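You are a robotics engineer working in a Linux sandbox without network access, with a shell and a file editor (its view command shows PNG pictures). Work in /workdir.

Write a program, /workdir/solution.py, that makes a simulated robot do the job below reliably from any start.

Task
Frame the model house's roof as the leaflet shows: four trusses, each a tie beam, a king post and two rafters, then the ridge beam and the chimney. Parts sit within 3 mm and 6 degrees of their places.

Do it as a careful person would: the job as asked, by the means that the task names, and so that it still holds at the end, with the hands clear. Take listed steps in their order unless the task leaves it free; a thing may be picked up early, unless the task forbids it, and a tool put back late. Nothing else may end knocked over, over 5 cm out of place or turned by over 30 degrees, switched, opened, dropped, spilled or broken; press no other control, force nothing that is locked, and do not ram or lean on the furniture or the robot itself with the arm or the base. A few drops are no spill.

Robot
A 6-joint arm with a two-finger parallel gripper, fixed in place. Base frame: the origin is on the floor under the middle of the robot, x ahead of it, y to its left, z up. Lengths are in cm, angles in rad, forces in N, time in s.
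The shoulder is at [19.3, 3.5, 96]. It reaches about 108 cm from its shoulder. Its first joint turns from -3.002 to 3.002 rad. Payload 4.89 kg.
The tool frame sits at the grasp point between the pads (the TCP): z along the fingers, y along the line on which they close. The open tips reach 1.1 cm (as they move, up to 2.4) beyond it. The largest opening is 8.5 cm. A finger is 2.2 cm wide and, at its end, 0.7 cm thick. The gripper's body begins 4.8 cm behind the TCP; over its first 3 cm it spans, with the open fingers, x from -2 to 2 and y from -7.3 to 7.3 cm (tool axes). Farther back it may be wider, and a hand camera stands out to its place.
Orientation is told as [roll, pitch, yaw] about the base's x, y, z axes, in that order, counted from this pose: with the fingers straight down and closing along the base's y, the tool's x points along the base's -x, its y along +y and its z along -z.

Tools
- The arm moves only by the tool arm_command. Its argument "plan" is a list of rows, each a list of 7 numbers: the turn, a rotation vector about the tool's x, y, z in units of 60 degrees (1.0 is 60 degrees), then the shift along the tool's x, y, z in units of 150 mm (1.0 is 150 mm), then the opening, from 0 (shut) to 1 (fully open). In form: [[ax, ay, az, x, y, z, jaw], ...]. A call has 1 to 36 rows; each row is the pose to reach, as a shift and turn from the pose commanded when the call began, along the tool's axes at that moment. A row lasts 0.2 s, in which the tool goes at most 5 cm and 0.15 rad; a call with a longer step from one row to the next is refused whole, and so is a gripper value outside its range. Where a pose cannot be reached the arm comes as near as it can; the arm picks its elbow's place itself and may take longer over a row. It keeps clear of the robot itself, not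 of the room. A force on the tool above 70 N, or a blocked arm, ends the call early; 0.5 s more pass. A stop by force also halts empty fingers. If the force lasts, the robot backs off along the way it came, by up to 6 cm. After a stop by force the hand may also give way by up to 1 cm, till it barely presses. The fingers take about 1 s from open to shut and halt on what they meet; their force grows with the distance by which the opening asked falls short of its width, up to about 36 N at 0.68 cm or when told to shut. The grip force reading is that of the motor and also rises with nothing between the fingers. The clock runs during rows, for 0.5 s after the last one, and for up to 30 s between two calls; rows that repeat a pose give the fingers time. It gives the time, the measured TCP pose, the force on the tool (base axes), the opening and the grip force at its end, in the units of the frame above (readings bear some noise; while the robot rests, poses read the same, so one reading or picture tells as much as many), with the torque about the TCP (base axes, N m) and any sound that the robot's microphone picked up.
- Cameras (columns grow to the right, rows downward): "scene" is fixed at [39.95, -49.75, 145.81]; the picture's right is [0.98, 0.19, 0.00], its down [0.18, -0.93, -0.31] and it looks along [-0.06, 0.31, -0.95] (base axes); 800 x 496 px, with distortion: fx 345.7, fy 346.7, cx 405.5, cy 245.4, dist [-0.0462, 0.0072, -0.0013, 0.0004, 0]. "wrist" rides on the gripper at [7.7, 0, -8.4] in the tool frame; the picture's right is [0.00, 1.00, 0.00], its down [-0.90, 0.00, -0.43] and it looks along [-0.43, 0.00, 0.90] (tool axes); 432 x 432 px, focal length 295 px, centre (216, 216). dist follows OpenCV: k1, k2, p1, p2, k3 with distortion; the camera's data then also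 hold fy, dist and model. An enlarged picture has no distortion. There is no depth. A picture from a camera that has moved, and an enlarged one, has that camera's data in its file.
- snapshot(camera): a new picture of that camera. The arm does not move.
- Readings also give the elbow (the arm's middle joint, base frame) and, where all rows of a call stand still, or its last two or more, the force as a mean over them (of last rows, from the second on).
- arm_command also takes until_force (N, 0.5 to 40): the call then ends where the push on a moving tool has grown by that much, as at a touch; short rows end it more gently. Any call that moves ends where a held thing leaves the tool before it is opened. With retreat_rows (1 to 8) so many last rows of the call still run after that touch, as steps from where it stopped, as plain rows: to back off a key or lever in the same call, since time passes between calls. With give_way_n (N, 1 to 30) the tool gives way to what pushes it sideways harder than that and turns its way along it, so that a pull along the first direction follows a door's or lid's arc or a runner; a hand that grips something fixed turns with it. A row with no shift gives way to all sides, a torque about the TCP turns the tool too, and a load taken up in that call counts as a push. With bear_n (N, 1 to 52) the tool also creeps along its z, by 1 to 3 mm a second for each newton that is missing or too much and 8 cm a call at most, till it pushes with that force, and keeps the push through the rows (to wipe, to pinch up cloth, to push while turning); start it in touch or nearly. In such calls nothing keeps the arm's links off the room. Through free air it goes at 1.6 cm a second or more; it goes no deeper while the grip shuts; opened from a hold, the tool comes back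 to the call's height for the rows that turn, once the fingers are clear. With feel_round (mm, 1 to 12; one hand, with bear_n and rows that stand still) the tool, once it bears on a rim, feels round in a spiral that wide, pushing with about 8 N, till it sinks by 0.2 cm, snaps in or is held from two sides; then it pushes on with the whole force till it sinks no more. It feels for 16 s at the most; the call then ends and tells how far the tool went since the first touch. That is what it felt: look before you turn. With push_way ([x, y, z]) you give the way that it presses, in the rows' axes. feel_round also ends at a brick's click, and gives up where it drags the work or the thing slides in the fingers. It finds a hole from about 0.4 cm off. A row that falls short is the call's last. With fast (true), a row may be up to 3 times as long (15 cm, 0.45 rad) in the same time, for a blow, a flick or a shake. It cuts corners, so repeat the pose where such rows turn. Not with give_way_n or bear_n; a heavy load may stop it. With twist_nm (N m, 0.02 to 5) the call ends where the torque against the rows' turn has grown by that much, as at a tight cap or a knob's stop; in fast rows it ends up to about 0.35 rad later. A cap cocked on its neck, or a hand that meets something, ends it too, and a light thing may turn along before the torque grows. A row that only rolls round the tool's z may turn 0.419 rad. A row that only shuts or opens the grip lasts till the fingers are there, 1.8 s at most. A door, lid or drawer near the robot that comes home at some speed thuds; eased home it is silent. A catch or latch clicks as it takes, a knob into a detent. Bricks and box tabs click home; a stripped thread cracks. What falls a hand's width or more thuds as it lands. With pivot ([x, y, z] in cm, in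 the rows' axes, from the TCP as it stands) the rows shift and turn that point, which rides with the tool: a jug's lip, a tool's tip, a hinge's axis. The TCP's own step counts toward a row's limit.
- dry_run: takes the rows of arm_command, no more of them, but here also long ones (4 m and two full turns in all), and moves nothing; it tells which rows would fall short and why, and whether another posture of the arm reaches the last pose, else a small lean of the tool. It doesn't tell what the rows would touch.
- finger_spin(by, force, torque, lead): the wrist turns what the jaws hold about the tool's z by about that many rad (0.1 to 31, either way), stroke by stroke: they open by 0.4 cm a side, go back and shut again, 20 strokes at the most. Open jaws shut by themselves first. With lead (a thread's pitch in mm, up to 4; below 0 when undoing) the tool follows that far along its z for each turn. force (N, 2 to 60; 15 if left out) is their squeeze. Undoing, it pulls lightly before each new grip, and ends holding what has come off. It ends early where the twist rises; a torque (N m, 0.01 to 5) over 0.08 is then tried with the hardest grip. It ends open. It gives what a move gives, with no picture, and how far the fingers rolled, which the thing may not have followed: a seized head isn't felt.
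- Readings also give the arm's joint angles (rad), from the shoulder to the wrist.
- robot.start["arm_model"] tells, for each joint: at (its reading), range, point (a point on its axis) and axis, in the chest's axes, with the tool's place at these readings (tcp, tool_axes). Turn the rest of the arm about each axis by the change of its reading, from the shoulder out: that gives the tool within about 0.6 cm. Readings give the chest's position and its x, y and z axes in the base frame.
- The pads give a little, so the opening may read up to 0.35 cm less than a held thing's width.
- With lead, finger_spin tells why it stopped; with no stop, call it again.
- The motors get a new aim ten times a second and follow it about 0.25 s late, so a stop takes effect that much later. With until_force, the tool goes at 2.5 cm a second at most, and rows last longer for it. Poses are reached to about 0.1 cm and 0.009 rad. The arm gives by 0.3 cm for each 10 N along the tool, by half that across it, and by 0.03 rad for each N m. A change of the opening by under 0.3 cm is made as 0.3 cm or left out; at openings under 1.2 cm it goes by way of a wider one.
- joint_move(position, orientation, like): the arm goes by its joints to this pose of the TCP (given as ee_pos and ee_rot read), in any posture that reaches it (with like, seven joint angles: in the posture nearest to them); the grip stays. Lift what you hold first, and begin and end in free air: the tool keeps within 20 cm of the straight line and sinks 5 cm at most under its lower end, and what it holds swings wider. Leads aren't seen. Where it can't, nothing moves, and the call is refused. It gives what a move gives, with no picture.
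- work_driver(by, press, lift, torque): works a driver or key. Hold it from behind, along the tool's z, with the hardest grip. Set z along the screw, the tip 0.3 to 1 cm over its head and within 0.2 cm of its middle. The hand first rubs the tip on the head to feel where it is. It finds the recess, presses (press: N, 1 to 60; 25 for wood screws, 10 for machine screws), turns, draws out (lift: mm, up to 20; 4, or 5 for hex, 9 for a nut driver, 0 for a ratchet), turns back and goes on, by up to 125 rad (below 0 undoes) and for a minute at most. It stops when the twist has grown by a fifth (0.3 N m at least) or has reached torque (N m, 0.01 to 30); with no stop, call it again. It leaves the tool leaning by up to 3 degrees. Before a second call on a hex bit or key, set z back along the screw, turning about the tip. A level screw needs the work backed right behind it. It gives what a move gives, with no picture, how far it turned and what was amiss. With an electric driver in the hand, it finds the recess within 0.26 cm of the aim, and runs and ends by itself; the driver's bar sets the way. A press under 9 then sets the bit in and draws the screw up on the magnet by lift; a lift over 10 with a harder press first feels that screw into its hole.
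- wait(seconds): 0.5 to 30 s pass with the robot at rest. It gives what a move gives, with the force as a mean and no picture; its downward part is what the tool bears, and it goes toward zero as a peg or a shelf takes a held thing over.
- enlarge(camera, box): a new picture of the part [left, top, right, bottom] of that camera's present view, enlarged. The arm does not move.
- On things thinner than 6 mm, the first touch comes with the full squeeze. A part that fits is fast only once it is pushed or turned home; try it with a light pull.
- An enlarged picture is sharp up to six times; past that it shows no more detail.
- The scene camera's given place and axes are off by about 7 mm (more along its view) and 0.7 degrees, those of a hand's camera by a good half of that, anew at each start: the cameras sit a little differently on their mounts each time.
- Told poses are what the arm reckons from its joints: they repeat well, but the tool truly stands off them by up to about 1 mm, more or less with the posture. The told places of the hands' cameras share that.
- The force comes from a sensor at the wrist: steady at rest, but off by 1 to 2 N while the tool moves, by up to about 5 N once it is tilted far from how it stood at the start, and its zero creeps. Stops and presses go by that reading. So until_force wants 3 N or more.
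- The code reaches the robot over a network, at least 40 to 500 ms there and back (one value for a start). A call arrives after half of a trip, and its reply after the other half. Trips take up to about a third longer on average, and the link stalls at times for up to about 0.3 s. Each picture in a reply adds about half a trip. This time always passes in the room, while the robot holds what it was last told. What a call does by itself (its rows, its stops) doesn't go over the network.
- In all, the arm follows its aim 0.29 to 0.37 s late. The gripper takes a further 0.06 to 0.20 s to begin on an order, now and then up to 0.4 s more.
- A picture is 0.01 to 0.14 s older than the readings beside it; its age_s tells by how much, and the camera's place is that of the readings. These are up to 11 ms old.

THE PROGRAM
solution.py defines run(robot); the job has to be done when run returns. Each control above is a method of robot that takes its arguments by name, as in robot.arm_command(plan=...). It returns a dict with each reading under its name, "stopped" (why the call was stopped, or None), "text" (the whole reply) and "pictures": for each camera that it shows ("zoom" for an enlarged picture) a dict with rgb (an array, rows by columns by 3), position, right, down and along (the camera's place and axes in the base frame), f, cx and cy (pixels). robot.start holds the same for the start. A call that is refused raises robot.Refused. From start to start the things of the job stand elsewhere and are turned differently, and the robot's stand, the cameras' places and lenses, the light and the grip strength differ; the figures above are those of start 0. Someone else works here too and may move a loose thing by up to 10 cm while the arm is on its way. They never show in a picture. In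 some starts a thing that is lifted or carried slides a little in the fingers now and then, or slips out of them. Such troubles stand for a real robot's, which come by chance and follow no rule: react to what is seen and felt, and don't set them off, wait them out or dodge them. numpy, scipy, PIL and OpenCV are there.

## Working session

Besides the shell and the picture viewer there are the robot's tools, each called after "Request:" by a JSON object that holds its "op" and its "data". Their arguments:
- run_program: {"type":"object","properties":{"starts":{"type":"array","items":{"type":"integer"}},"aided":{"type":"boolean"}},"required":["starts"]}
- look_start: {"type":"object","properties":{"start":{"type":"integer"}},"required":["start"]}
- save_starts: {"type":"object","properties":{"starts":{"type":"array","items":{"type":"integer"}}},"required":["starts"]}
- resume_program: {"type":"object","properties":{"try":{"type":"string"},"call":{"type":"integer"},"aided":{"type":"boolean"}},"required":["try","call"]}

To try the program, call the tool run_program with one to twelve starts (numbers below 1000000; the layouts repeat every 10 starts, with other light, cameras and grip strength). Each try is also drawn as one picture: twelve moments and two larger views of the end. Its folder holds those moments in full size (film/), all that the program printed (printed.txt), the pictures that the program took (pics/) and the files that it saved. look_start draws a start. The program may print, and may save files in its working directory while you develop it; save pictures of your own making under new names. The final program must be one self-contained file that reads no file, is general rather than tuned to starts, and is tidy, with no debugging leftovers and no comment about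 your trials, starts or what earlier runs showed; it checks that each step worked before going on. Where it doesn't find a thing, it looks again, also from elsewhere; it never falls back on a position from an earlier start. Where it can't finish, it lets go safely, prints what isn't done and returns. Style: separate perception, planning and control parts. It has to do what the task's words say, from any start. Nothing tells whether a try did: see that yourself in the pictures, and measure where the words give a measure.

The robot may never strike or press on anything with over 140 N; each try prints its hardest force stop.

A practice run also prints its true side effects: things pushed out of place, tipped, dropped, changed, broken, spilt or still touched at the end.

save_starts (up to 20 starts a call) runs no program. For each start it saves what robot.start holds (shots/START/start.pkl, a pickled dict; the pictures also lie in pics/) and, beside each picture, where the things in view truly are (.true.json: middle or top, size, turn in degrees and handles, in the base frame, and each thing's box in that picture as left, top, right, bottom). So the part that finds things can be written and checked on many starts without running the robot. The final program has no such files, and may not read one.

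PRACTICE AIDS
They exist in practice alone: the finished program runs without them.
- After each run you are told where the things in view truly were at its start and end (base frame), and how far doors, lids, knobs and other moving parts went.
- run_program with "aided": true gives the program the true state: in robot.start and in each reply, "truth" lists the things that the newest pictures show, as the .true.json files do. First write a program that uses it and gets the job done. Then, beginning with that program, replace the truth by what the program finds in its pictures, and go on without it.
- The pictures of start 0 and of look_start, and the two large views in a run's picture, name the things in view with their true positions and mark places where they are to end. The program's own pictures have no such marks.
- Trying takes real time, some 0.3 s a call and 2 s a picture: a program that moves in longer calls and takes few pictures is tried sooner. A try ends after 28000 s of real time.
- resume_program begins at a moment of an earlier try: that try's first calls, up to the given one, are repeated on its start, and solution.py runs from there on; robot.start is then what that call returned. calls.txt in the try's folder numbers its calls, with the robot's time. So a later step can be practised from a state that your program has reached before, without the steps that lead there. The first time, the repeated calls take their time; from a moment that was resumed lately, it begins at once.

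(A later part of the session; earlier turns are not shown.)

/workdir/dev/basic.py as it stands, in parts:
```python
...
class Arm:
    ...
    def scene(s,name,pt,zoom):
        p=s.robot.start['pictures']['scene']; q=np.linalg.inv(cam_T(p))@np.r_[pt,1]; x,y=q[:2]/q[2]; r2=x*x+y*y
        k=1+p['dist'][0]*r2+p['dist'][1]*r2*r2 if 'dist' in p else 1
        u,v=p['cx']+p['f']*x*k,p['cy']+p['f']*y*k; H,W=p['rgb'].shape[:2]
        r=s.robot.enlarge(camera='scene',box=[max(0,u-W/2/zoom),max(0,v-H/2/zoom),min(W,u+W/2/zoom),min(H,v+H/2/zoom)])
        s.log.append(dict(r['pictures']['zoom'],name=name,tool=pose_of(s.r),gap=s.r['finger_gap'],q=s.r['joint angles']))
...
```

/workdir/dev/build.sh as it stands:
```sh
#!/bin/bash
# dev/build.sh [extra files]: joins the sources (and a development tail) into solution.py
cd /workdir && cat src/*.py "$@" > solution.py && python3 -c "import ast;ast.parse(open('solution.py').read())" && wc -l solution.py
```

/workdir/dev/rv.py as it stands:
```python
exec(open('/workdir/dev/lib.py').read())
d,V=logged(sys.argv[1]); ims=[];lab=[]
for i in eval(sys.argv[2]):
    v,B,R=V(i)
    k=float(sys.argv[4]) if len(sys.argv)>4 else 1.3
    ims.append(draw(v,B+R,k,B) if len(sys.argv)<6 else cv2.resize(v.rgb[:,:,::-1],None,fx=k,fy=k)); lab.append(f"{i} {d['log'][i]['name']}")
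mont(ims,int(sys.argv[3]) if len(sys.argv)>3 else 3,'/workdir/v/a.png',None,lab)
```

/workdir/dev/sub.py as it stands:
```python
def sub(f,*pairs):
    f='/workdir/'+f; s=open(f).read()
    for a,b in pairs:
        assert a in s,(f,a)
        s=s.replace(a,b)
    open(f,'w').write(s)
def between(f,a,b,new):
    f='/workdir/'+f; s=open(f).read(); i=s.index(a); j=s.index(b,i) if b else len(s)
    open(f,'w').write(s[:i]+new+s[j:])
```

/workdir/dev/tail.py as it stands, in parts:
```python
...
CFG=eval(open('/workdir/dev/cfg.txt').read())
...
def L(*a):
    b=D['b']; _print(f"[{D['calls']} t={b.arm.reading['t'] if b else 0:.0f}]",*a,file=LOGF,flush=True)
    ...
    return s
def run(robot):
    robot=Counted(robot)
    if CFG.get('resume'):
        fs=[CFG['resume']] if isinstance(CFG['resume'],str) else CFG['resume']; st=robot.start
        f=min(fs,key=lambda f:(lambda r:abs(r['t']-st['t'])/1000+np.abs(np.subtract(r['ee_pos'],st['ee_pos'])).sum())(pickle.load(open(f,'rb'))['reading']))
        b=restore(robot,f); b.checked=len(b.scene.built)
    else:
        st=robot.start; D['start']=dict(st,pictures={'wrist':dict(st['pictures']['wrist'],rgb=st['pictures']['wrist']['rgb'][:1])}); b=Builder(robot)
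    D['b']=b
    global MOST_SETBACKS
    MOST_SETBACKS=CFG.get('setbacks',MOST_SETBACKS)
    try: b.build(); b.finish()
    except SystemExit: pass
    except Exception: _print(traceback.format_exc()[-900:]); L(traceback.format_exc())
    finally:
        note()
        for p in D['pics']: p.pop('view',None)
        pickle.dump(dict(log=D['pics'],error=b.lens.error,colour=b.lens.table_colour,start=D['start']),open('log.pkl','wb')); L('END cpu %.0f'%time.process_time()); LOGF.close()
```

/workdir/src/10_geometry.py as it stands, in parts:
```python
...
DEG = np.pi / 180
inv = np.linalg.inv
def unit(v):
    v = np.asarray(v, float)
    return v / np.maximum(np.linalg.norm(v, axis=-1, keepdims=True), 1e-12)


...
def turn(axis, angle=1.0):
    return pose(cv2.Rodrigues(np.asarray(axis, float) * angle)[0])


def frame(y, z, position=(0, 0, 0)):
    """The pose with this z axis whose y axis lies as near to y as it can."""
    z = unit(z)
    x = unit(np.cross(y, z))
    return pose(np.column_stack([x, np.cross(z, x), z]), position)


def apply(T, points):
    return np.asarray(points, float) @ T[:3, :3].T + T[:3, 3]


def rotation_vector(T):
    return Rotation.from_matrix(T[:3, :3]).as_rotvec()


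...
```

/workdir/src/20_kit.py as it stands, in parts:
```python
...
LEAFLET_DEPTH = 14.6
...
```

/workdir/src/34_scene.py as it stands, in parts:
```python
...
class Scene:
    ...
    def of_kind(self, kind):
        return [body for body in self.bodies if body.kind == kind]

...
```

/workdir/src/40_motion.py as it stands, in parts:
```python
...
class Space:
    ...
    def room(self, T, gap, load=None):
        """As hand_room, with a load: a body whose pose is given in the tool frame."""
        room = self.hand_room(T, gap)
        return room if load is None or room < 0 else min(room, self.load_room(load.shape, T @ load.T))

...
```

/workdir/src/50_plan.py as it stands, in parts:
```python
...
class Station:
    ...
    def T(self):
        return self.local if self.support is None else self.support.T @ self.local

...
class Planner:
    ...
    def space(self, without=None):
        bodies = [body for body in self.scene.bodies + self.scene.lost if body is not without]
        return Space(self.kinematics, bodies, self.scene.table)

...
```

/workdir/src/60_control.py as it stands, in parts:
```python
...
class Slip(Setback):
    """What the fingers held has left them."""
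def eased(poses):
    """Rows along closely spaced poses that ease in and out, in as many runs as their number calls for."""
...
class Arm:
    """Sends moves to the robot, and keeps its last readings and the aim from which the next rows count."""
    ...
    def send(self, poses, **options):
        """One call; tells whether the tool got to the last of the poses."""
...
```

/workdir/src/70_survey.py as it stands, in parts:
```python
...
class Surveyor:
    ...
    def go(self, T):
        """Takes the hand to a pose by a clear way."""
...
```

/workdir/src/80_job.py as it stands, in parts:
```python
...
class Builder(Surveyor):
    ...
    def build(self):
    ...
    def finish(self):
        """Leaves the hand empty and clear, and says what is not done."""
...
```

```bash
cd /workdir; dev/lg 020_start24 450 560 185
```

```text
[452] route rafter [43.8 82.1 75.] inf [] 1.9s
[452] route rafter [43.8 82.1 75.] inf [] 0.2s
[452] DRAG rafter [43.8 82.1 75.] ('[43.75 81.88 78.28][-180. 30. -120.]', 'lean 30 camz -0.50', array([-3., 0., 0.])) 1.3s
[456] send 12 [4.0] True off [0.16 -0.06 -0.02] 0.008 F [4.5, -1.2, 3.9] M [0.2, 0.18, 0.25] gap 0.0 
[461] examine pic 1 rafter True 0.94 False [40.98 82.07 74.72][89.6 -0.3 -167.8] moved [-0.08 -0.23 0.03][-0.3 0.1 -0.7]
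[461] route rafter [41. 82.1 74.7] 12.2 [(1.35, 2.15, 'holder', 'lean 54 camz -0.59'), (1.4, 3.0, 'house', 'lean 60 camz 0.87')] 0.5s
[461] TAKE rafter [40.98 82.07 74.72][89.6 -0.3 -167.8] tip [0.1 0.3 -0.2] lean 45 camz 0.71
[465] follow pic 2 rafter True 0.94 False [40.94 82.05 74.67][89.5 -0.2 -167.9] moved [0.05 -0.06 -0.][-0.1 -0. -0.1]
[467] grip 0 gap 1.36 37.6 F [1.4, -2.6, -2.9]
[468] PUT holder
[471] sight pic 3 load 0.92 slid [-0.1 0.04] -0.0 holder 0.94 [0.06 -0.] off [0.08 0.05 5.07] [-0.1 0.2 -0.1]
[474] sight pic 4 load 0.98 slid [0.01 -0.] 0.1 holder 0.91 [-0.01 -0.03] off [-0.08 -0.03 2.46] [-0.2 0.3 -0.2]
[476] press True twist 0.09 dF [-0.3 0.6 0.3] short [0.02 -0.01 -0.01]
[477] press True twist 0.07 dF [0. -0.7 4.2] short [-0. 0. 0.19]
[478] sight pic 5 load 1.00 slid [-0.02 0.] -0.0 holder 0.95 [-0. -0.] off [-0. 0.02 0.02] [0.2 -0.3 0.1]
[479] grip 2.95 gap 2.92 0.1 F [1.9, -1.7, -3.4]
[481] follow pic 6 rafter True 0.98 False [42.53 79.18 78.76][-12.2 -88. 146.8] moved [-0.05 -0.07 -0.07][-0.3 1.7 0.]
[481] route rafter [42.5 79.2 78.8] 4.8 [(1.4, 3.0, 'house', 'lean 60 camz 0.87')] 0.2s
[481] TAKE rafter [42.53 79.18 78.76][-12.2 -88. 146.8] tip [-1.2 0. -0.6] lean 28 camz -0.47
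[484] follow pic 7 rafter True 0.94 False [42.39 79.09 78.77][-2.3 -88. 136.8] moved [0.02 0.17 -0.03][-0. 0. -0.3]
[486] grip 0 gap 1.4 37.9 F [0.8, 0.2, 0.7]
[487] PUT rafter 4 on the far side
[489] sight pic 8 load 0.99 slid [-0.01 -0.05] -0.6 house 0.89 [0.06 -0.02] off [0.4 0.13 9.62] [0. -0.6 0.3]
[492] sight pic 9 load 1.00 slid [0.02 -0.03] -0.3 house 0.88 [0.01 0.02] off [0.01 0.04 1.59] [0. -0.2 0.5]
[494] press True twist 0.06 dF [1.6 -0.1 -0.2] short [0.05 -0.01 -0.09]
[495] press True twist 0.06 dF [-2. 0. 9.1] short [0.05 0.02 0.3]
[496] sight pic 10 load 0.98 slid [0.01 -0.03] -0.3 house 0.92 [0.04 0.01] off [0.01 0.03 0.13] [0.1 -0.1 0.2]
[497] grip 3.0 gap 2.96 0.0 F [3.9, -0.9, 0.9]
[499] follow pic 11 rafter True 0.97 False [67.16 49.68 83.09][0.1 0.4 -45.4] moved [-0.04 0.02 -0.15][0.1 0.4 -0.1]
[499] ENTER rafter 4 on the far side True [-0.04 0.08 0.01][0.2 0.4 -0.4]
[505] ROOF house 0.86 [0.04 0.04] [0.7, 0.77, 0.65, 0.7, 0.78, 0.69, 0.7, 0.78, 0.89, 0.94, 0.91, 0.97, 0.81, 0.85, 0.85, 0.85]
[505] route ridge [47.6 34.4 74.8] 4.3 [(1.5, 3.1, 'house', 'lean 0 camz 0.00')] 1.8s
[505] TAKE ridge [47.57 34.44 74.8][0. -0. 123.4] tip [-6. 0. -0.2] lean 0 camz -0.00
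[507] follow pic 15 ridge True 0.95 True [47.51 34.41 74.8][0. 0. 123.4] moved [0. 0.07 -0.][0. 0. -0.]
[509] grip 0 gap 1.48 38.1 F [0.7, -0.1, -0.5]
[510] PUT ridge beam
[512] sight pic 16 load 0.95 slid [-0.01 0.02] 0.2 house 0.89 [-0.07 0.02] off [0.07 -0.04 4.23] [-0. 0.3 0.]
[515] sight pic 17 load 0.99 slid [0. 0.] -0.0 house 0.87 [-0.03 0.01] off [-0.02 -0.03 1.79] [-0. 0.3 0.]
[516] press True twist 0.04 dF [0.4 -0.1 0.4] short [-0.01 0. -0.03]
[517] press True twist 0.08 dF [-1.2 -1.2 4.6] short [0.01 0. 0.26]
[518] sight pic 18 load 1.01 slid [0. -0.] 0.0 house 0.90 [-0.02 -0.04] off [0.02 0.04 0.05] [-0.1 -0.1 0.2]
[519] grip 3.1 gap 3.08 0.1 F [0.5, -0.6, 0.0]
[521] follow pic 19 ridge True 0.97 False [56.81 47.35 88.81][-0.1 0.3 45.1] moved [0.01 0.01 0.05][0.1 0.1 -0.1]
[521] ENTER ridge beam True [0.06 -0.01 0.13][-0.1 0.2 0.1]
[527] ROOF house 0.87 [0.02 0.03] [0.71, 0.72, 0.59, 0.68, 0.77, 0.56, 0.49, 0.71, 0.92, 0.89, 0.92, 0.89, 0.95, 0.89, 0.91, 0.88, 0.9]
[527] route chimney [37.3 87.1 80.4] 4.3 [(3.56, 5.16, 'house', 'lean 45 camz 0.71')] 2.0s
[527] TAKE chimney [37.29 87.15 73.95][-0. -0. 131.1] tip [0.4 0. 5.6] lean 45 camz 0.71
[530] follow pic 23 chimney True 0.77 True [37.29 86.98 73.95][-0. -0. 130.3] moved [-0.12 0.11 -0.][-0. -0. -0.8]
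[532] grip 0 gap 3.6 37.8 F [1.8, -0.3, 0.0]
[533] PUT chimney
[535] sight pic 24 load 0.97 slid [0.06 -0.] 0.0 house 0.91 [-0.04 -0.1] off [0.13 0.05 15.48] [0. 0.1 -0.2]
[538] sight pic 25 load 0.96 slid [0.01 0.] 0.1 house 0.95 [-0.01 0.] off [0.04 -0.04 2.42] [0.1 0.1 -0.1]
[540] press True twist 0.04 dF [1. 0. 0.2] short [0.03 -0.04 -0.03]
[541] press True twist 0.16 dF [-0.6 -1.9 4.] short [0.05 0.02 0.19]
[542] sight pic 26 load 0.98 slid [-0. 0.01] 0.0 house 0.93 [-0.01 -0.02] off [0.04 0.06 0.01] [-0.1 -0.2 0.]
[543] grip 5.16 gap 5.2 0.1 F [1.5, -2.3, -2.0]
[545] follow pic 27 chimney True 0.79 False [47.9 56.08 75.18][-0.1 -0.1 -45.1] moved [-0.09 -0. 0.01][0.1 0.2 -0.1]
[545] ENTER chimney True [-0.03 0.05 0.][-0. -0. -0.1]
[551] ROOF house 0.86 [0. 0.03] [0.65, 0.67, 0.63, 0.72, 0.69, 0.73, 0.78, 0.78, 0.91, 0.86, 0.89, 0.89, 0.93, 0.88, 0.92, 0.89, 0.9, 0.85]
[551] !!! The roof is framed.
[551] END cpu 18
```

View /workdir/runs/020_start24/film.png

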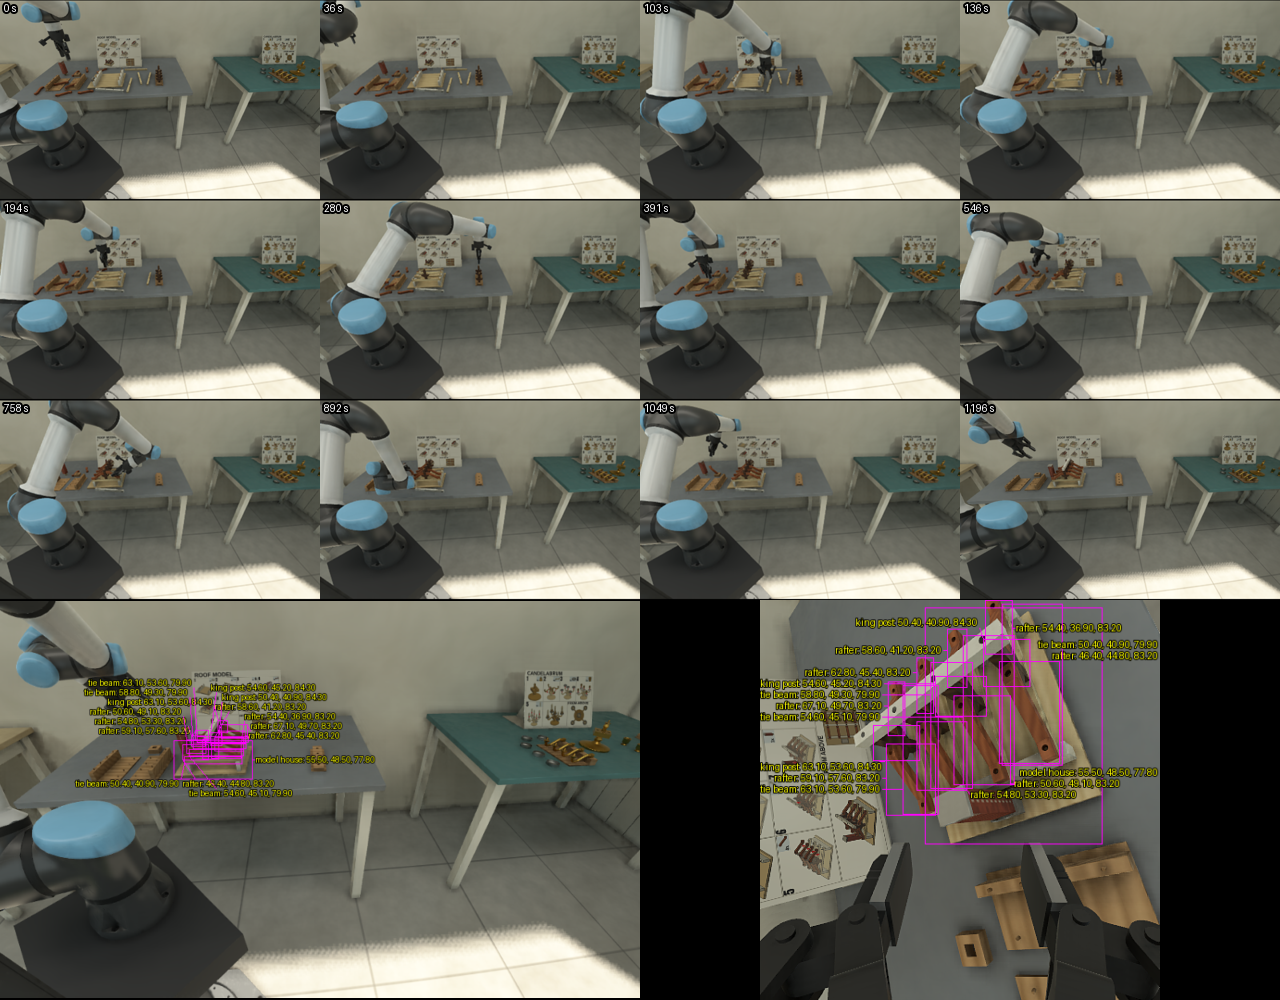

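```bash
cd /workdir; export OMP_NUM_THREADS=1 OPENBLAS_NUM_THREADS=1; python3 dev/rv.py 020_start24 "(18,19,26,27,28,29,30)" 4 1.0 raw; ls pics | head -20; ls runs/0[01]*/pics 2>/dev/null | head -5; ls runs | head -12
```

```text
runs/003_start7/pics:
000_scene.png

runs/012_start0/pics:
000_scene.png
002_start6
003_start7
004_start6
005_start6
007_start2
008_start27
009_start1
009_start12
009_start13
009_start17
009_start18
009_start20
```

View /workdir/v/a.png

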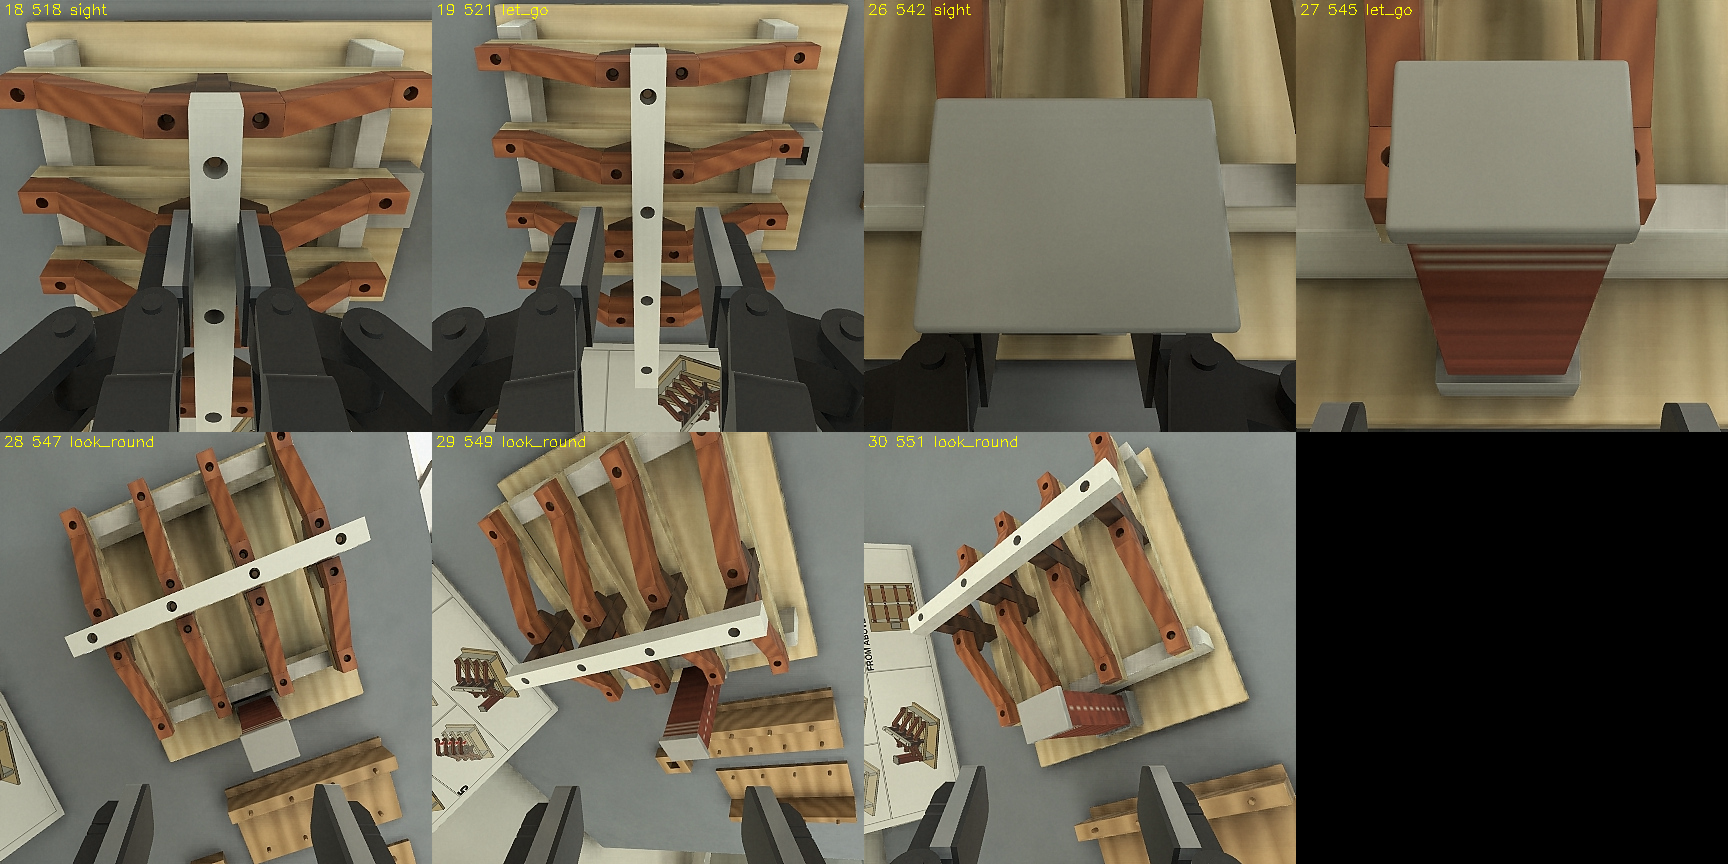

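```bash
cd /workdir; cat > /tmp/p3.py <<'E'
exec(open('/workdir/dev/sub.py').read())
sub('dev/tail.py',
("    try: b.build(); b.finish()\n","""    try:
        b.build(); b.finish()
        if CFG.get('leaflet'):
            lf=b.scene.of_kind('leaflet')[0]; c=apply(lf.T,(LEAFLET_DEPTH/2,0,14)); n=lf.T[:3,:3]@unit((-28,0,LEAFLET_DEPTH+8))
            for d in (40,46,52):
                C=frame(-Z,-n,c+d*n); T=C@inv(b.lens.seat)@turn(X,0)
                if b.planner.space().room(T,b.gap)>2:
                    b.go(T)
                    for k,bx in enumerate(([40,90,220,230],[210,90,390,230],[40,200,220,340],[210,200,390,340])):
                        cv2.imwrite(f'leaf{k}.jpg',robot.enlarge(camera='wrist',box=bx)['pictures']['zoom']['rgb'][:,:,::-1])
                    break
"""),
("def run(robot):","""_follow=Arm.follow; RNG=np.random.default_rng()
def follow(s,legs,h):
    b=D['b']; load=b.scene.load if b else None
    if load is not None and not load.examined and not getattr(load,'tested',0) and CFG.get('sab'):
        load.tested=1
        if RNG.random()<CFG['sab'].get(load.kind,0) and D.setdefault('sab',{}).get(load.kind,0)<CFG.get('sabmax',2):
            D['sab'][load.kind]=D['sab'].get(load.kind,0)+1
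            rows=[];st=s.aim
            for leg in legs:
                for r in eased([st,*leg]): rows+=r
                st=leg[-1]
            k=min(int(len(rows)*RNG.uniform(*CFG.get('sabat',(0,1)))),len(rows)-1); rows=(rows+rows[-1:]*2)[:k+3]
            if len(rows)>34: s.send(rows[:-20]); rows=rows[-20:]
            back=inv(s.aim); plan=[[*(rotation_vector(back@T)/(60*DEG)).tolist(),*((back@T)[:3,3]/15).tolist(),0.0 if i<len(rows)-3 else (s.gap+2)/8.5] for i,T in enumerate(rows)]
            s.reading=s.robot.arm_command(plan=plan); s.aim=rows[-1]; L('SABOTAGE',k,s.reading.get('sound')); raise Slip('let go on purpose')
    return _follow(s,legs,h)
Arm.follow=follow
def run(robot):"""))
E
python3 /tmp/p3.py; echo "dict(setbacks=12,leaflet=1)" > dev/cfg.txt; dev/build.sh dev/tail.py
```

```text
2295 solution.py
```

Request:
{"op": "run_program", "data": {"starts": [50,51,52,53,54,55,56,57,58,59]}}

```text
start 50: the program ran to its end; ended at 1392 s after 548 calls; force stops 0; side effects: none; picture: runs/021_start50/film.png
truly, at the start (base frame, cm): model house middle [63.5, -10.0, 77.8], turned -90.0 degrees; rafter middle [73.6, 8.1, 75.2], turned 121.0 degrees; rafter middle [48.6, 12.3, 74.7], turned 59.0 degrees; rafter middle [63.4, 14.6, 77.2], turned 90.0 degrees; rafter middle [80.8, -12.9, 74.7], turned 27.0 degrees; rafter middle [45.3, 15.9, 74.7], turned -91.0 degrees; rafter middle [64.6, 31.2, 77.2], turned -49.0 degrees; rafter middle [48.9, 29.4, 75.3], turned 145.0 degrees; rafter middle [81.0, 37.6, 74.7], turned -26.0 degrees; tie beam middle [60.3, -35.2, 74.7], turned -3.0 degrees; king post middle [54.0, -51.3, 79.5], turned -100.0 degrees; tie beam middle [46.0, -35.7, 74.7], turned -88.0 degrees; king post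 middle [58.6, -52.2, 79.5], turned -100.0 degrees; tie beam middle [82.0, -42.0, 74.7], turned -85.0 degrees; king post middle [63.2, -53.0, 79.5], turned -100.0 degrees; tie beam middle [66.2, -42.3, 74.7], turned 3.0 degrees
truly, at the end (base frame, cm): model house middle [63.4, -10.0, 77.8], turned -90.0 degrees; rafter middle [54.4, -6.1, 83.2], turned 90.0 degrees; rafter middle [60.4, -17.3, 83.2], turned -90.0 degrees; rafter middle [60.4, -6.0, 83.2], turned 90.0 degrees; rafter middle [54.4, -17.3, 83.2], turned -90.0 degrees; rafter middle [66.4, -17.4, 83.2], turned -90.0 degrees; rafter middle [66.4, -6.1, 83.2], turned 90.0 degrees; rafter middle [72.4, -6.1, 83.2], turned 90.0 degrees; rafter middle [72.4, -17.3, 83.2], turned -90.0 degrees; tie beam middle [54.4, -11.7, 79.9], turned -90.0 degrees; king post middle [54.4, -11.7, 84.3], turned 90.0 degrees; tie beam middle [60.4, -11.7, 79.9], turned -90.0 degrees; king post middle [60.4, -11.7, 84.3], turned -90.0 degrees; tie beam middle [72.4, -11.7, 79.9], turned 90.0 degrees; king post middle [66.4, -11.7, 84.3], turned -90.0 degrees; tie beam middle [66.4, -11.8, 79.9], turned -90.0 degrees
[542] The roof is framed.

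start 51: the program ran to its end; ended at 1966 s after 727 calls; force stops 0; side effects: none; picture: runs/021_start51/film.png
truly, at the start (base frame, cm): model house middle [62.2, 46.6, 77.8], turned 140.0 degrees; rafter middle [30.4, 48.5, 75.2], turned -95.0 degrees; rafter middle [40.7, 43.4, 74.7], turned -45.0 degrees; rafter middle [41.5, 64.6, 75.3], turned 103.0 degrees; rafter middle [15.6, 53.7, 74.7], turned -22.0 degrees; rafter middle [15.9, 79.0, 74.7], turned -70.0 degrees; rafter middle [19.9, 61.2, 75.3], turned -6.0 degrees; rafter middle [32.5, 82.2, 74.7], turned -112.0 degrees; rafter middle [37.8, 73.3, 75.1], turned 87.0 degrees; tie beam middle [69.1, 29.7, 74.7], turned 43.0 degrees; king post middle [81.3, 13.6, 79.5], turned -42.0 degrees; tie beam middle [68.7, 22.3, 74.7], turned 52.0 degrees; king post middle [84.5, 17.0, 79.5], turned -42.0 degrees; tie beam middle [73.8, 18.2, 74.7], turned 59.0 degrees; king post middle [87.7, 20.5, 79.5], turned -42.0 degrees; tie beam middle [90.4, 8.0, 74.7], turned 63.0 degrees
truly, at the end (base frame, cm): model house middle [62.2, 46.6, 77.8], turned 140.0 degrees; rafter middle [59.3, 37.3, 83.2], turned -40.0 degrees; rafter middle [50.7, 44.5, 83.2], turned 140.0 degrees; rafter middle [58.5, 53.7, 83.2], turned 140.0 degrees; rafter middle [71.0, 51.0, 83.2], turned -40.0 degrees; rafter middle [67.0, 46.4, 83.2], turned -40.0 degrees; rafter middle [62.3, 58.3, 83.2], turned 140.0 degrees; rafter middle [63.2, 41.8, 83.2], turned -40.0 degrees; rafter middle [54.6, 49.1, 83.2], turned 140.0 degrees; tie beam middle [66.7, 54.6, 79.9], turned 140.0 degrees; king post middle [55.0, 40.9, 84.3], turned 140.0 degrees; tie beam middle [62.8, 50.0, 79.9], turned -40.0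 degrees; king post middle [58.9, 45.5, 84.3], turned -40.0 degrees; tie beam middle [58.9, 45.5, 79.9], turned 140.0 degrees; king post middle [66.7, 54.6, 84.3], turned 140.0 degrees; tie beam middle [55.0, 40.9, 79.9], turned 140.0 degrees
[119] Trying again: the fingers met something on their way to a tie.
[721] The roof is framed.

start 52: the program ran to its end; ended at 1593 s after 666 calls; force stops 0; side effects: none; picture: runs/021_start52/film.png
truly, at the start (base frame, cm): model house middle [46.4, 45.7, 77.8], turned 46.0 degrees; rafter middle [12.6, 59.6, 75.3], turned -141.0 degrees; rafter middle [42.9, 67.0, 74.7], turned -125.0 degrees; rafter middle [26.0, 51.2, 74.7], turned 74.0 degrees; rafter middle [34.4, 68.9, 74.7], turned 62.0 degrees; rafter middle [2.8, 62.8, 74.7], turned 142.0 degrees; rafter middle [10.8, 72.1, 77.2], turned -45.0 degrees; rafter middle [14.1, 75.5, 77.2], turned -45.0 degrees; rafter middle [20.2, 85.1, 75.0], turned 41.0 degrees; tie beam middle [53.4, 32.9, 74.7], turned 45.0 degrees; king post middle [59.6, 5.8, 79.5], turned -49.0 degrees; tie beam middle [69.1, 49.5, 74.7], turned 119.0 degrees; king post middle [63.1, 8.9, 79.5], turned -49.0 degrees; tie beam middle [56.6, 28.6, 74.7], turned -132.0 degrees; king post middle [66.7, 12.0, 79.5], turned -49.0 degrees; tie beam middle [58.7, 17.9, 74.7], turned 43.0 degrees
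truly, at the end (base frame, cm): model house middle [46.4, 45.7, 77.8], turned 46.0 degrees; rafter middle [50.2, 36.7, 83.2], turned -134.0 degrees; rafter middle [45.0, 57.3, 83.2], turned 47.0 degrees; rafter middle [37.2, 49.2, 83.2], turned -134.0 degrees; rafter middle [53.7, 49.0, 83.2], turned 47.0 degrees; rafter middle [58.0, 44.8, 83.2], turned 47.0 degrees; rafter middle [41.5, 45.0, 83.2], turned -134.0 degrees; rafter middle [45.9, 40.9, 83.2], turned -134.0 degrees; rafter middle [49.3, 53.1, 83.2], turned 46.0 degrees; tie beam middle [54.1, 40.7, 79.9], turned -134.0 degrees; king post middle [41.2, 53.2, 84.3], turned -134.0 degrees; tie beam middle [45.5, 49.1, 79.9], turned 46.0 degrees; king post middle [45.5, 49.1, 84.3], turned -134.0 degrees; tie beam middle [49.8, 44.9, 79.9], turned -134.0 degrees; king post middle [49.8, 44.9, 84.3], turned -135.0 degrees; tie beam middle [41.1, 53.2, 79.9], turned -134.0 degrees
[666] The roof is framed.

start 53: the program ran to its end; ended at 2081 s after 957 calls; force stops 0; side effects: none; picture: runs/021_start53/film.png
truly, at the start (base frame, cm): model house middle [46.0, 56.9, 77.8], turned -42.0 degrees; rafter middle [57.7, 67.4, 74.7], turned 106.0 degrees; rafter middle [26.3, 68.8, 77.2], turned 127.0 degrees; rafter middle [38.7, 81.8, 75.0], turned -7.0 degrees; rafter middle [31.4, 74.7, 75.8], turned 81.0 degrees; rafter middle [14.9, 89.9, 74.7], turned -161.0 degrees; rafter middle [19.4, 61.9, 74.7], turned 134.0 degrees; rafter middle [12.9, 61.4, 74.7], turned 123.0 degrees; rafter middle [31.3, 96.8, 75.1], turned 98.0 degrees; tie beam middle [56.2, 41.7, 74.7], turned 46.0 degrees; king post middle [77.8, 22.5, 79.5], turned -27.0 degrees; tie beam middle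 [64.7, 39.9, 74.7], turned 31.0 degrees; king post middle [80.0, 26.7, 79.5], turned -27.0 degrees; tie beam middle [59.6, 22.1, 74.7], turned 144.0 degrees; king post middle [82.1, 30.9, 79.5], turned -27.0 degrees; tie beam middle [76.3, 40.8, 74.7], turned 37.0 degrees
truly, at the end (base frame, cm): model house middle [46.0, 56.9, 77.8], turned -42.0 degrees; rafter middle [57.7, 67.4, 74.7], turned 106.0 degrees; rafter middle [41.2, 57.3, 83.2], turned 138.0 degrees; rafter middle [38.9, 81.4, 75.0], turned -4.0 degrees; rafter middle [37.1, 52.8, 83.2], turned 137.0 degrees; rafter middle [45.4, 45.3, 83.2], turned -42.0 degrees; rafter middle [49.3, 66.1, 83.2], turned 138.0 degrees; rafter middle [45.2, 61.7, 83.2], turned 138.0 degrees; rafter middle [36.7, 65.4, 79.9], turned -42.0 degrees; tie beam middle [41.3, 49.0, 79.9], turned -42.0 degrees; king post middle [53.5, 62.3, 84.3], turned -43.0 degrees; tie beam middle [45.4, 53.5, 79.9], turned -42.0 degrees; king post middle [49.4, 57.9, 84.3], turned -42.0 degrees; tie beam middle [53.4, 62.3, 79.9], turned -42.0 degrees; king post middle [45.3, 53.5, 84.3], turned -42.0 degrees; tie beam middle [49.4, 57.9, 79.9], turned 138.0 degrees
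[369] Trying again: the fingers met something on their way to a rafter.
[548] Trying again: a rafter lies otherwise than thought.
[573] Trying again: a rafter lies otherwise than thought.
[593] Trying again: a rafter lies otherwise than thought.
[688] Trying again: a rafter lies otherwise than thought.
[708] Trying again: a rafter lies otherwise than thought.
[728] Trying again: a rafter lies otherwise than thought.
[770] Trying again: the hand has no room to put the rafter down.
[788] Trying again: the rafter does not go into its place.
[815] Trying again: the holder may have moved.
[924] Trying again: a rafter lies otherwise than thought.
[956] Trying again: a rafter lies otherwise than thought.
[957] Not done: rafter 2 on the far side, rafter 3 on the far side, rafter 4 on the far side, ridge beam,

start 54: the program ran to its end; ended at 1866 s after 814 calls; force stops 0; side effects: none; picture: runs/021_start54/film.png
truly, at the start (base frame, cm): model house middle [55.5, 48.5, 77.8], turned -45.0 degrees; rafter middle [23.6, 55.9, 74.7], turned 132.0 degrees; rafter middle [35.1, 45.8, 74.7], turned 121.0 degrees; rafter middle [31.9, 61.4, 75.8], turned 5.0 degrees; rafter middle [62.3, 69.0, 74.7], turned -24.0 degrees; rafter middle [13.1, 74.8, 74.7], turned 22.0 degrees; rafter middle [43.7, 82.1, 74.7], turned -168.0 degrees; rafter middle [27.9, 71.9, 75.3], turned -51.0 degrees; rafter middle [54.1, 81.7, 74.7], turned 42.0 degrees; tie beam middle [62.1, 29.2, 74.7], turned 41.0 degrees; king post middle [78.6, 13.0, 79.5], turned -47.0 degrees; tie beam middle [74.7, 31.3, 74.7], turned -126.0 degrees; king post middle [82.0, 16.2, 79.5], turned -47.0 degrees; tie beam middle [84.1, 46.3, 74.7], turned 132.0 degrees; king post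 middle [85.5, 19.4, 79.5], turned -47.0 degrees; tie beam middle [79.4, 24.9, 74.7], turned 37.0 degrees
truly, at the end (base frame, cm): model house middle [55.5, 48.5, 77.8], turned -45.0 degrees; rafter middle [59.1, 57.6, 83.2], turned 135.0 degrees; rafter middle [54.8, 53.3, 83.2], turned 136.0 degrees; rafter middle [46.3, 44.9, 83.2], turned 135.0 degrees; rafter middle [54.3, 36.9, 83.2], turned -45.0 degrees; rafter middle [58.6, 41.1, 83.2], turned -45.0 degrees; rafter middle [50.6, 49.0, 83.2], turned 135.0 degrees; rafter middle [46.5, 57.4, 79.9], turned -45.0 degrees; tie beam middle [50.3, 40.9, 79.9], turned 135.0 degrees; king post middle [63.1, 53.6, 84.3], turned -45.0 degrees; tie beam middle [54.6, 45.1, 79.9], turned -45.0 degrees; king post middle [54.6, 45.0, 84.3], turned -45.0 degrees; tie beam middle [58.8, 49.4, 79.9], turned -45.0 degrees; king post middle [50.3, 40.9, 84.3], turned -45.0 degrees; tie beam middle [63.0, 53.7, 79.9], turned 135.0 degrees; king post middle [58.8, 49.4, 84.3], turned -44.0 degrees
[350] Trying again: a rafter lies otherwise than thought.
[370] Trying again: a rafter lies otherwise than thought.
[390] Trying again: a rafter lies otherwise than thought.
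[411] Trying again: a rafter lies otherwise than thought.
[438] Trying again: a rafter lies otherwise than thought.
[580] Trying again: the rafter does not go into its place.
[674] Trying again: a rafter lies otherwise than thought.
[731] Trying again: a rafter lies otherwise than thought.
[751] Trying again: a rafter lies otherwise than thought.
[771] Trying again: a rafter lies otherwise than thought.
[792] Trying again: a rafter lies otherwise than thought.
[813] Trying again: a rafter lies otherwise than thought.
[814] Not done: rafter 3 on the far side, rafter 4 on the far side, ridge beam, chimney.

start 55: the program ran to its end; ended at 973 s after 384 calls; force stops 0; side effects: none; picture: runs/021_start55/film.png
truly, at the start (base frame, cm): model house middle [59.7, 44.2, 77.8], turned -46.0 degrees; rafter middle [19.0, 57.6, 74.7], turned 121.0 degrees; rafter middle [44.3, 80.2, 74.7], turned 10.0 degrees; rafter middle [48.7, 58.6, 74.7], turned 14.0 degrees; rafter middle [57.9, 69.3, 74.7], turned 44.0 degrees; rafter middle [39.8, 80.0, 75.1], turned -174.0 degrees; rafter middle [17.5, 56.1, 74.7], turned 117.0 degrees; rafter middle [22.8, 78.8, 74.7], turned -10.0 degrees; rafter middle [50.8, 75.5, 74.7], turned 92.0 degrees; tie beam middle [62.1, 19.1, 74.7], turned 140.0 degrees; king post middle [81.9, 18.8, 79.5], turned -61.0 degrees; tie beam middle [75.9, 32.0, 74.7], turned 65.0 degrees; king post middle [86.0, 21.1, 79.5], turned -61.0 degrees; tie beam middle [77.6, 22.9, 74.7], turned 45.0 degrees; king post middle [90.1, 23.4, 79.5], turned -61.0 degrees; tie beam middle [101.3, 18.0, 74.7], turned -143.0 degrees
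truly, at the end (base frame, cm): model house middle [61.4, 43.2, 77.8], turned -52.0 degrees; rafter middle [19.0, 57.6, 74.7], turned 121.0 degrees; rafter middle [44.3, 80.2, 74.7], turned 10.0 degrees; rafter middle [48.7, 58.6, 74.7], turned 14.0 degrees; rafter middle [57.9, 69.3, 74.7], turned 44.0 degrees; rafter middle [44.2, 66.6, 75.3], turned -71.0 degrees; rafter middle [17.5, 56.1, 74.7], turned 117.0 degrees; rafter middle [52.0, 40.7, 83.2], turned 128.0 degrees; rafter middle [50.8, 75.5, 74.7], turned 92.0 degrees; tie beam middle [60.1, 40.0, 79.9], turned 128.0 degrees; king post middle [55.5, 36.3, 84.3], turned 128.0 degrees; tie beam middle [55.5, 36.3, 79.9], turned -52.0 degrees; king post middle [60.1, 40.0, 84.3], turned -52.0 degrees; tie beam middle [64.8, 43.7, 79.9], turned 128.0 degrees; king post middle [64.8, 43.7, 84.3], turned -52.0 degrees; tie beam middle [69.6, 47.3, 79.9], turned -52.0 degrees
[72] Trying again: the fingers met something on their way to a tie.
[160] Trying again: a part slipped out of the fingers.
[358] Trying again: the rafter does not go into its place.
[376] Trying again: the hand has no room to put the rafter down.
[377] Trying again: no clear way for the arm.
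[378] Trying again: no clear way for the arm.
[379] Trying again: no clear way for the arm.
[379] Trying again: no clear way for the arm.
[379] Trying again: no clear way for the arm.
[379] Trying again: no clear way for the arm.
[379] Trying again: no clear way for the arm.
[379] Trying again: no clear way for the arm.
[379] Trying again: no clear way for the arm.
[383] Not done: rafter 2 on the chimney's side, rafter 3 on the chimney's side, rafter 4 on the chimney's 
Traceback (most recent call last):
  File "solution.py", line 2286, in run
    b.go(T)
    ~~~~^^^
  File "solution.py", line 1827, in go
    raise Setback("no clear way for the arm")
<run_path>.Setback: no clear way for the arm

start 56: the program ran to its end; ended at 1628 s after 739 calls; force stops 0; side effects: none; picture: runs/021_start56/film.png
truly, at the start (base frame, cm): model house middle [52.2, 43.9, 77.8], turned -42.0 degrees; rafter middle [24.4, 48.9, 74.7], turned -49.0 degrees; rafter middle [35.6, 52.8, 75.0], turned 38.0 degrees; rafter middle [56.5, 61.8, 74.7], turned 83.0 degrees; rafter middle [27.6, 57.8, 75.3], turned -164.0 degrees; rafter middle [11.6, 63.0, 74.7], turned -143.0 degrees; rafter middle [21.3, 69.9, 77.2], turned -48.0 degrees; rafter middle [19.4, 80.3, 74.7], turned -165.0 degrees; rafter middle [22.8, 71.9, 75.3], turned 0.0 degrees; tie beam middle [61.4, 26.8, 74.7], turned -144.0 degrees; king post middle [76.0, 0.8, 79.5], turned -25.0 degrees; tie beam middle [64.8, 20.2, 74.7], turned 49.0 degrees; king post middle [78.0, 5.1, 79.5], turned -25.0 degrees; tie beam middle [73.7, 20.0, 74.7], turned -126.0 degrees; king post middle [80.0, 9.4, 79.5], turned -25.0 degrees; tie beam middle [81.3, 40.8, 74.7], turned -62.0 degrees
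truly, at the end (base frame, cm): model house middle [52.2, 43.9, 77.8], turned -42.0 degrees; rafter middle [55.6, 36.7, 83.2], turned -43.0 degrees; rafter middle [59.6, 41.2, 83.2], turned -43.0 degrees; rafter middle [63.7, 45.6, 83.2], turned -42.0 degrees; rafter middle [43.2, 39.8, 83.2], turned 138.0 degrees; rafter middle [55.3, 53.2, 83.2], turned 138.0 degrees; rafter middle [47.3, 44.2, 83.2], turned 138.0 degrees; rafter middle [51.6, 32.3, 83.2], turned -42.0 degrees; rafter middle [51.3, 48.7, 83.2], turned 138.0 degrees; tie beam middle [47.4, 36.0, 79.9], turned -42.0 degrees; king post middle [59.5, 49.4, 84.3], turned 138.0 degrees; tie beam middle [51.5, 40.4, 79.9], turned 138.0 degrees; king post middle [55.5, 44.9, 84.3], turned -43.0 degrees; king post middle [51.5, 40.5, 84.3], turned -42.0 degrees; tie beam middle [55.5, 44.9, 79.9], turned -42.0 degrees; king post middle [47.4, 36.0, 84.3], turned -43.0 degrees
[495] Trying again: a part slipped out of the fingers.
[513] Trying again: a part slipped out of the fingers.
[733] The roof is framed.

start 57: the program ran to its end; ended at 1725 s after 818 calls; force stops 0; side effects: none; picture: runs/021_start57/film.png
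truly, at the start (base frame, cm): model house middle [38.8, 49.6, 77.8], turned -43.0 degrees; rafter middle [38.9, 76.5, 74.7], turned -123.0 degrees; rafter middle [19.8, 64.6, 75.3], turned -73.0 degrees; rafter middle [23.0, 64.3, 77.2], turned 138.0 degrees; rafter middle [51.3, 64.1, 74.7], turned 35.0 degrees; rafter middle [21.6, 92.8, 74.7], turned -119.0 degrees; rafter middle [-3.0, 80.2, 74.7], turned 25.0 degrees; rafter middle [-0.9, 61.3, 74.7], turned -23.0 degrees; rafter middle [13.0, 79.4, 75.8], turned 37.0 degrees; tie beam middle [55.5, 30.6, 74.7], turned 74.0 degrees; king post middle [61.1, 13.3, 79.5], turned -53.0 degrees; tie beam middle [48.5, 14.6, 74.7], turned -35.0 degrees; king post middle [64.9, 16.1, 79.5], turned -53.0 degrees; tie beam middle [63.8, 49.3, 74.7], turned -46.0 degrees; king post middle [68.6, 19.0, 79.5], turned -53.0 degrees; tie beam middle [64.2, 25.2, 74.7], turned 43.0 degrees
truly, at the end (base frame, cm): model house middle [38.8, 49.6, 77.8], turned -43.0 degrees; rafter middle [46.2, 46.7, 83.2], turned -43.0 degrees; rafter middle [37.9, 38.1, 83.2], turned -43.0 degrees; rafter middle [29.7, 45.8, 83.2], turned 137.0 degrees; rafter middle [33.9, 50.1, 83.2], turned 137.0 degrees; rafter middle [42.1, 42.4, 83.2], turned -43.0 degrees; rafter middle [42.1, 58.8, 83.2], turned 137.0 degrees; rafter middle [38.0, 54.5, 83.2], turned 137.0 degrees; rafter middle [50.3, 51.1, 83.2], turned -43.0 degrees; tie beam middle [38.0, 46.2, 79.9], turned 137.0 degrees; king post middle [37.9, 46.2, 84.3], turned 136.0 degrees; tie beam middle [46.2, 55.0, 79.9], turned 137.0 degrees; king post middle [33.8, 41.9, 84.3], turned -43.0 degrees; tie beam middle [33.8, 41.9, 79.9], turned -43.0 degrees; king post middle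 [42.1, 50.6, 84.3], turned 137.0 degrees; tie beam middle [42.0, 50.6, 79.9], turned 137.0 degrees
[405] Trying again: the arm was stopped on its way.
[417] Trying again: the arm was stopped on its way.
[506] Trying again: the holder may have moved.
[586] Trying again: the rafter does not go into its place.
[818] The roof is framed.

start 58: the program ran to its end; ended at 1189 s after 508 calls; force stops 0; side effects: none; picture: runs/021_start58/film.png
truly, at the start (base frame, cm): model house middle [57.3, -15.3, 77.8], turned -90.0 degrees; rafter middle [57.4, 7.1, 75.3], turned 164.0 degrees; rafter middle [44.3, 11.9, 74.7], turned -101.0 degrees; rafter middle [77.5, -11.2, 74.7], turned 17.0 degrees; rafter middle [90.6, 18.3, 74.7], turned -91.0 degrees; rafter middle [43.9, 25.0, 75.1], turned -121.0 degrees; rafter middle [59.7, 21.6, 75.3], turned -86.0 degrees; rafter middle [39.4, 11.8, 74.7], turned -89.0 degrees; rafter middle [75.6, 24.2, 74.7], turned -142.0 degrees; tie beam middle [56.6, -32.0, 74.7], turned 6.0 degrees; king post middle [50.9, -61.6, 79.5], turned -83.0 degrees; tie beam middle [77.9, -46.5, 74.7], turned -100.0 degrees; king post middle [55.6, -61.0, 79.5], turned -83.0 degrees; tie beam middle [41.1, -53.8, 74.7], turned 101.0 degrees; king post middle [60.2, -60.5, 79.5], turned -83.0 degrees; tie beam middle [62.1, -46.5, 74.7], turned 3.0 degrees
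truly, at the end (base frame, cm): model house middle [57.3, -15.3, 77.8], turned -90.0 degrees; rafter middle [48.3, -11.3, 83.2], turned 90.0 degrees; rafter middle [60.3, -11.4, 83.2], turned 90.0 degrees; rafter middle [77.5, -11.2, 74.7], turned 17.0 degrees; rafter middle [90.6, 18.3, 74.7], turned -91.0 degrees; rafter middle [72.7, 14.1, 78.7], turned -1.0 degrees; rafter middle [54.3, -11.3, 83.2], turned 89.0 degrees; rafter middle [75.6, 24.2, 74.7], turned -142.0 degrees; tie beam middle [48.3, -16.9, 79.9], turned 90.0 degrees; king post middle [66.2, -17.1, 84.3], turned 89.0 degrees; tie beam middle [60.3, -17.0, 79.9], turned 90.0 degrees; king post middle [60.3, -17.0, 84.3], turned 90.0 degrees; tie beam middle [66.2, -17.1, 79.9], turned -90.0 degrees; king post middle [54.2, -16.9, 84.3], turned 90.0 degrees; tie beam middle [54.2, -16.9, 79.9], turned 90.0 degrees; king post middle [48.3, -16.9, 84.3], turned 90.0 degrees
[72] Trying again: a part slipped out of the fingers.
[126] Trying again: a part slipped out of the fingers.
[279] Trying again: the post does not go into its place.
[503] Trying again: no clear way for the arm.
[504] Trying again: no clear way for the arm.
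[505] Trying again: no clear way for the arm.
[506] Trying again: no clear way for the arm.
[507] Trying again: no clear way for the arm.
[508] Trying again: no clear way for the arm.
[508] Trying again: no clear way for the arm.
[508] Trying again: no clear way for the arm.
[508] Trying again: no clear way for the arm.
[508] Trying again: no clear way for the arm.
[508] Trying again: no clear way for the arm.
[508] Not done: rafter 4 on the chimney's side, rafter 1 on the far side, rafter 2 on the far side, rafter
Traceback (most recent call last):
  File "solution.py", line 2286, in run
    b.go(T)
    ~~~~^^^
  File "solution.py", line 1827, in go
    raise Setback("no clear way for the arm")
<run_path>.Setback: no clear way for the arm

start 59: the program ran to its end; ended at 1812 s after 779 calls; force stops 0; side effects: none; picture: runs/021_start59/film.png
truly, at the start (base frame, cm): model house middle [52.3, 56.3, 77.8], turned -40.0 degrees; rafter middle [15.1, 67.0, 74.7], turned 59.0 degrees; rafter middle [30.0, 88.9, 75.3], turned -42.0 degrees; rafter middle [59.0, 80.1, 74.7], turned -46.0 degrees; rafter middle [48.7, 90.9, 74.7], turned 87.0 degrees; rafter middle [26.8, 94.4, 75.3], turned -171.0 degrees; rafter middle [18.7, 86.1, 77.2], turned -44.0 degrees; rafter middle [21.9, 89.5, 77.2], turned -44.0 degrees; rafter middle [14.1, 91.2, 75.1], turned -149.0 degrees; tie beam middle [65.7, 43.3, 74.7], turned 44.0 degrees; king post middle [77.3, 24.0, 79.5], turned -70.0 degrees; tie beam middle [67.2, 40.2, 74.7], turned 45.0 degrees; king post middle [81.7, 25.6, 79.5], turned -70.0 degrees; tie beam middle [70.0, 37.5, 74.7], turned 43.0 degrees; king post middle [86.1, 27.2, 79.5], turned -70.0 degrees; tie beam middle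 [69.8, 27.5, 74.7], turned 46.0 degrees
truly, at the end (base frame, cm): model house middle [52.3, 56.3, 77.8], turned -40.0 degrees; rafter middle [55.2, 65.8, 83.2], turned 140.0 degrees; rafter middle [51.3, 61.1, 83.2], turned 140.0 degrees; rafter middle [59.9, 53.8, 83.2], turned -40.0 degrees; rafter middle [63.7, 58.4, 83.2], turned -41.0 degrees; rafter middle [52.1, 44.7, 83.2], turned -41.0 degrees; rafter middle [43.6, 52.0, 83.2], turned 140.0 degrees; rafter middle [47.4, 56.6, 83.2], turned 140.0 degrees; rafter middle [56.0, 49.3, 83.2], turned -40.0 degrees; tie beam middle [47.8, 48.4, 79.9], turned 140.0 degrees; king post middle [47.9, 48.4, 84.3], turned -40.0 degrees; tie beam middle [51.7, 52.9, 79.9], turned -40.0 degrees; king post middle [55.6, 57.5, 84.3], turned 140.0 degrees; tie beam middle [55.6, 57.5, 79.9], turned -40.0 degrees; king post middle [51.7, 52.9, 84.3], turned -40.0 degrees; tie beam middle [59.5, 62.1, 79.9], turned 140.0 degrees
[73] Trying again: the fingers met something on their way to a tie.
[200] Trying again: the post does not go into its place.
[399] Trying again: the holder may have moved.
[446] Trying again: the holder may have moved.
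[779] The roof is framed.
```

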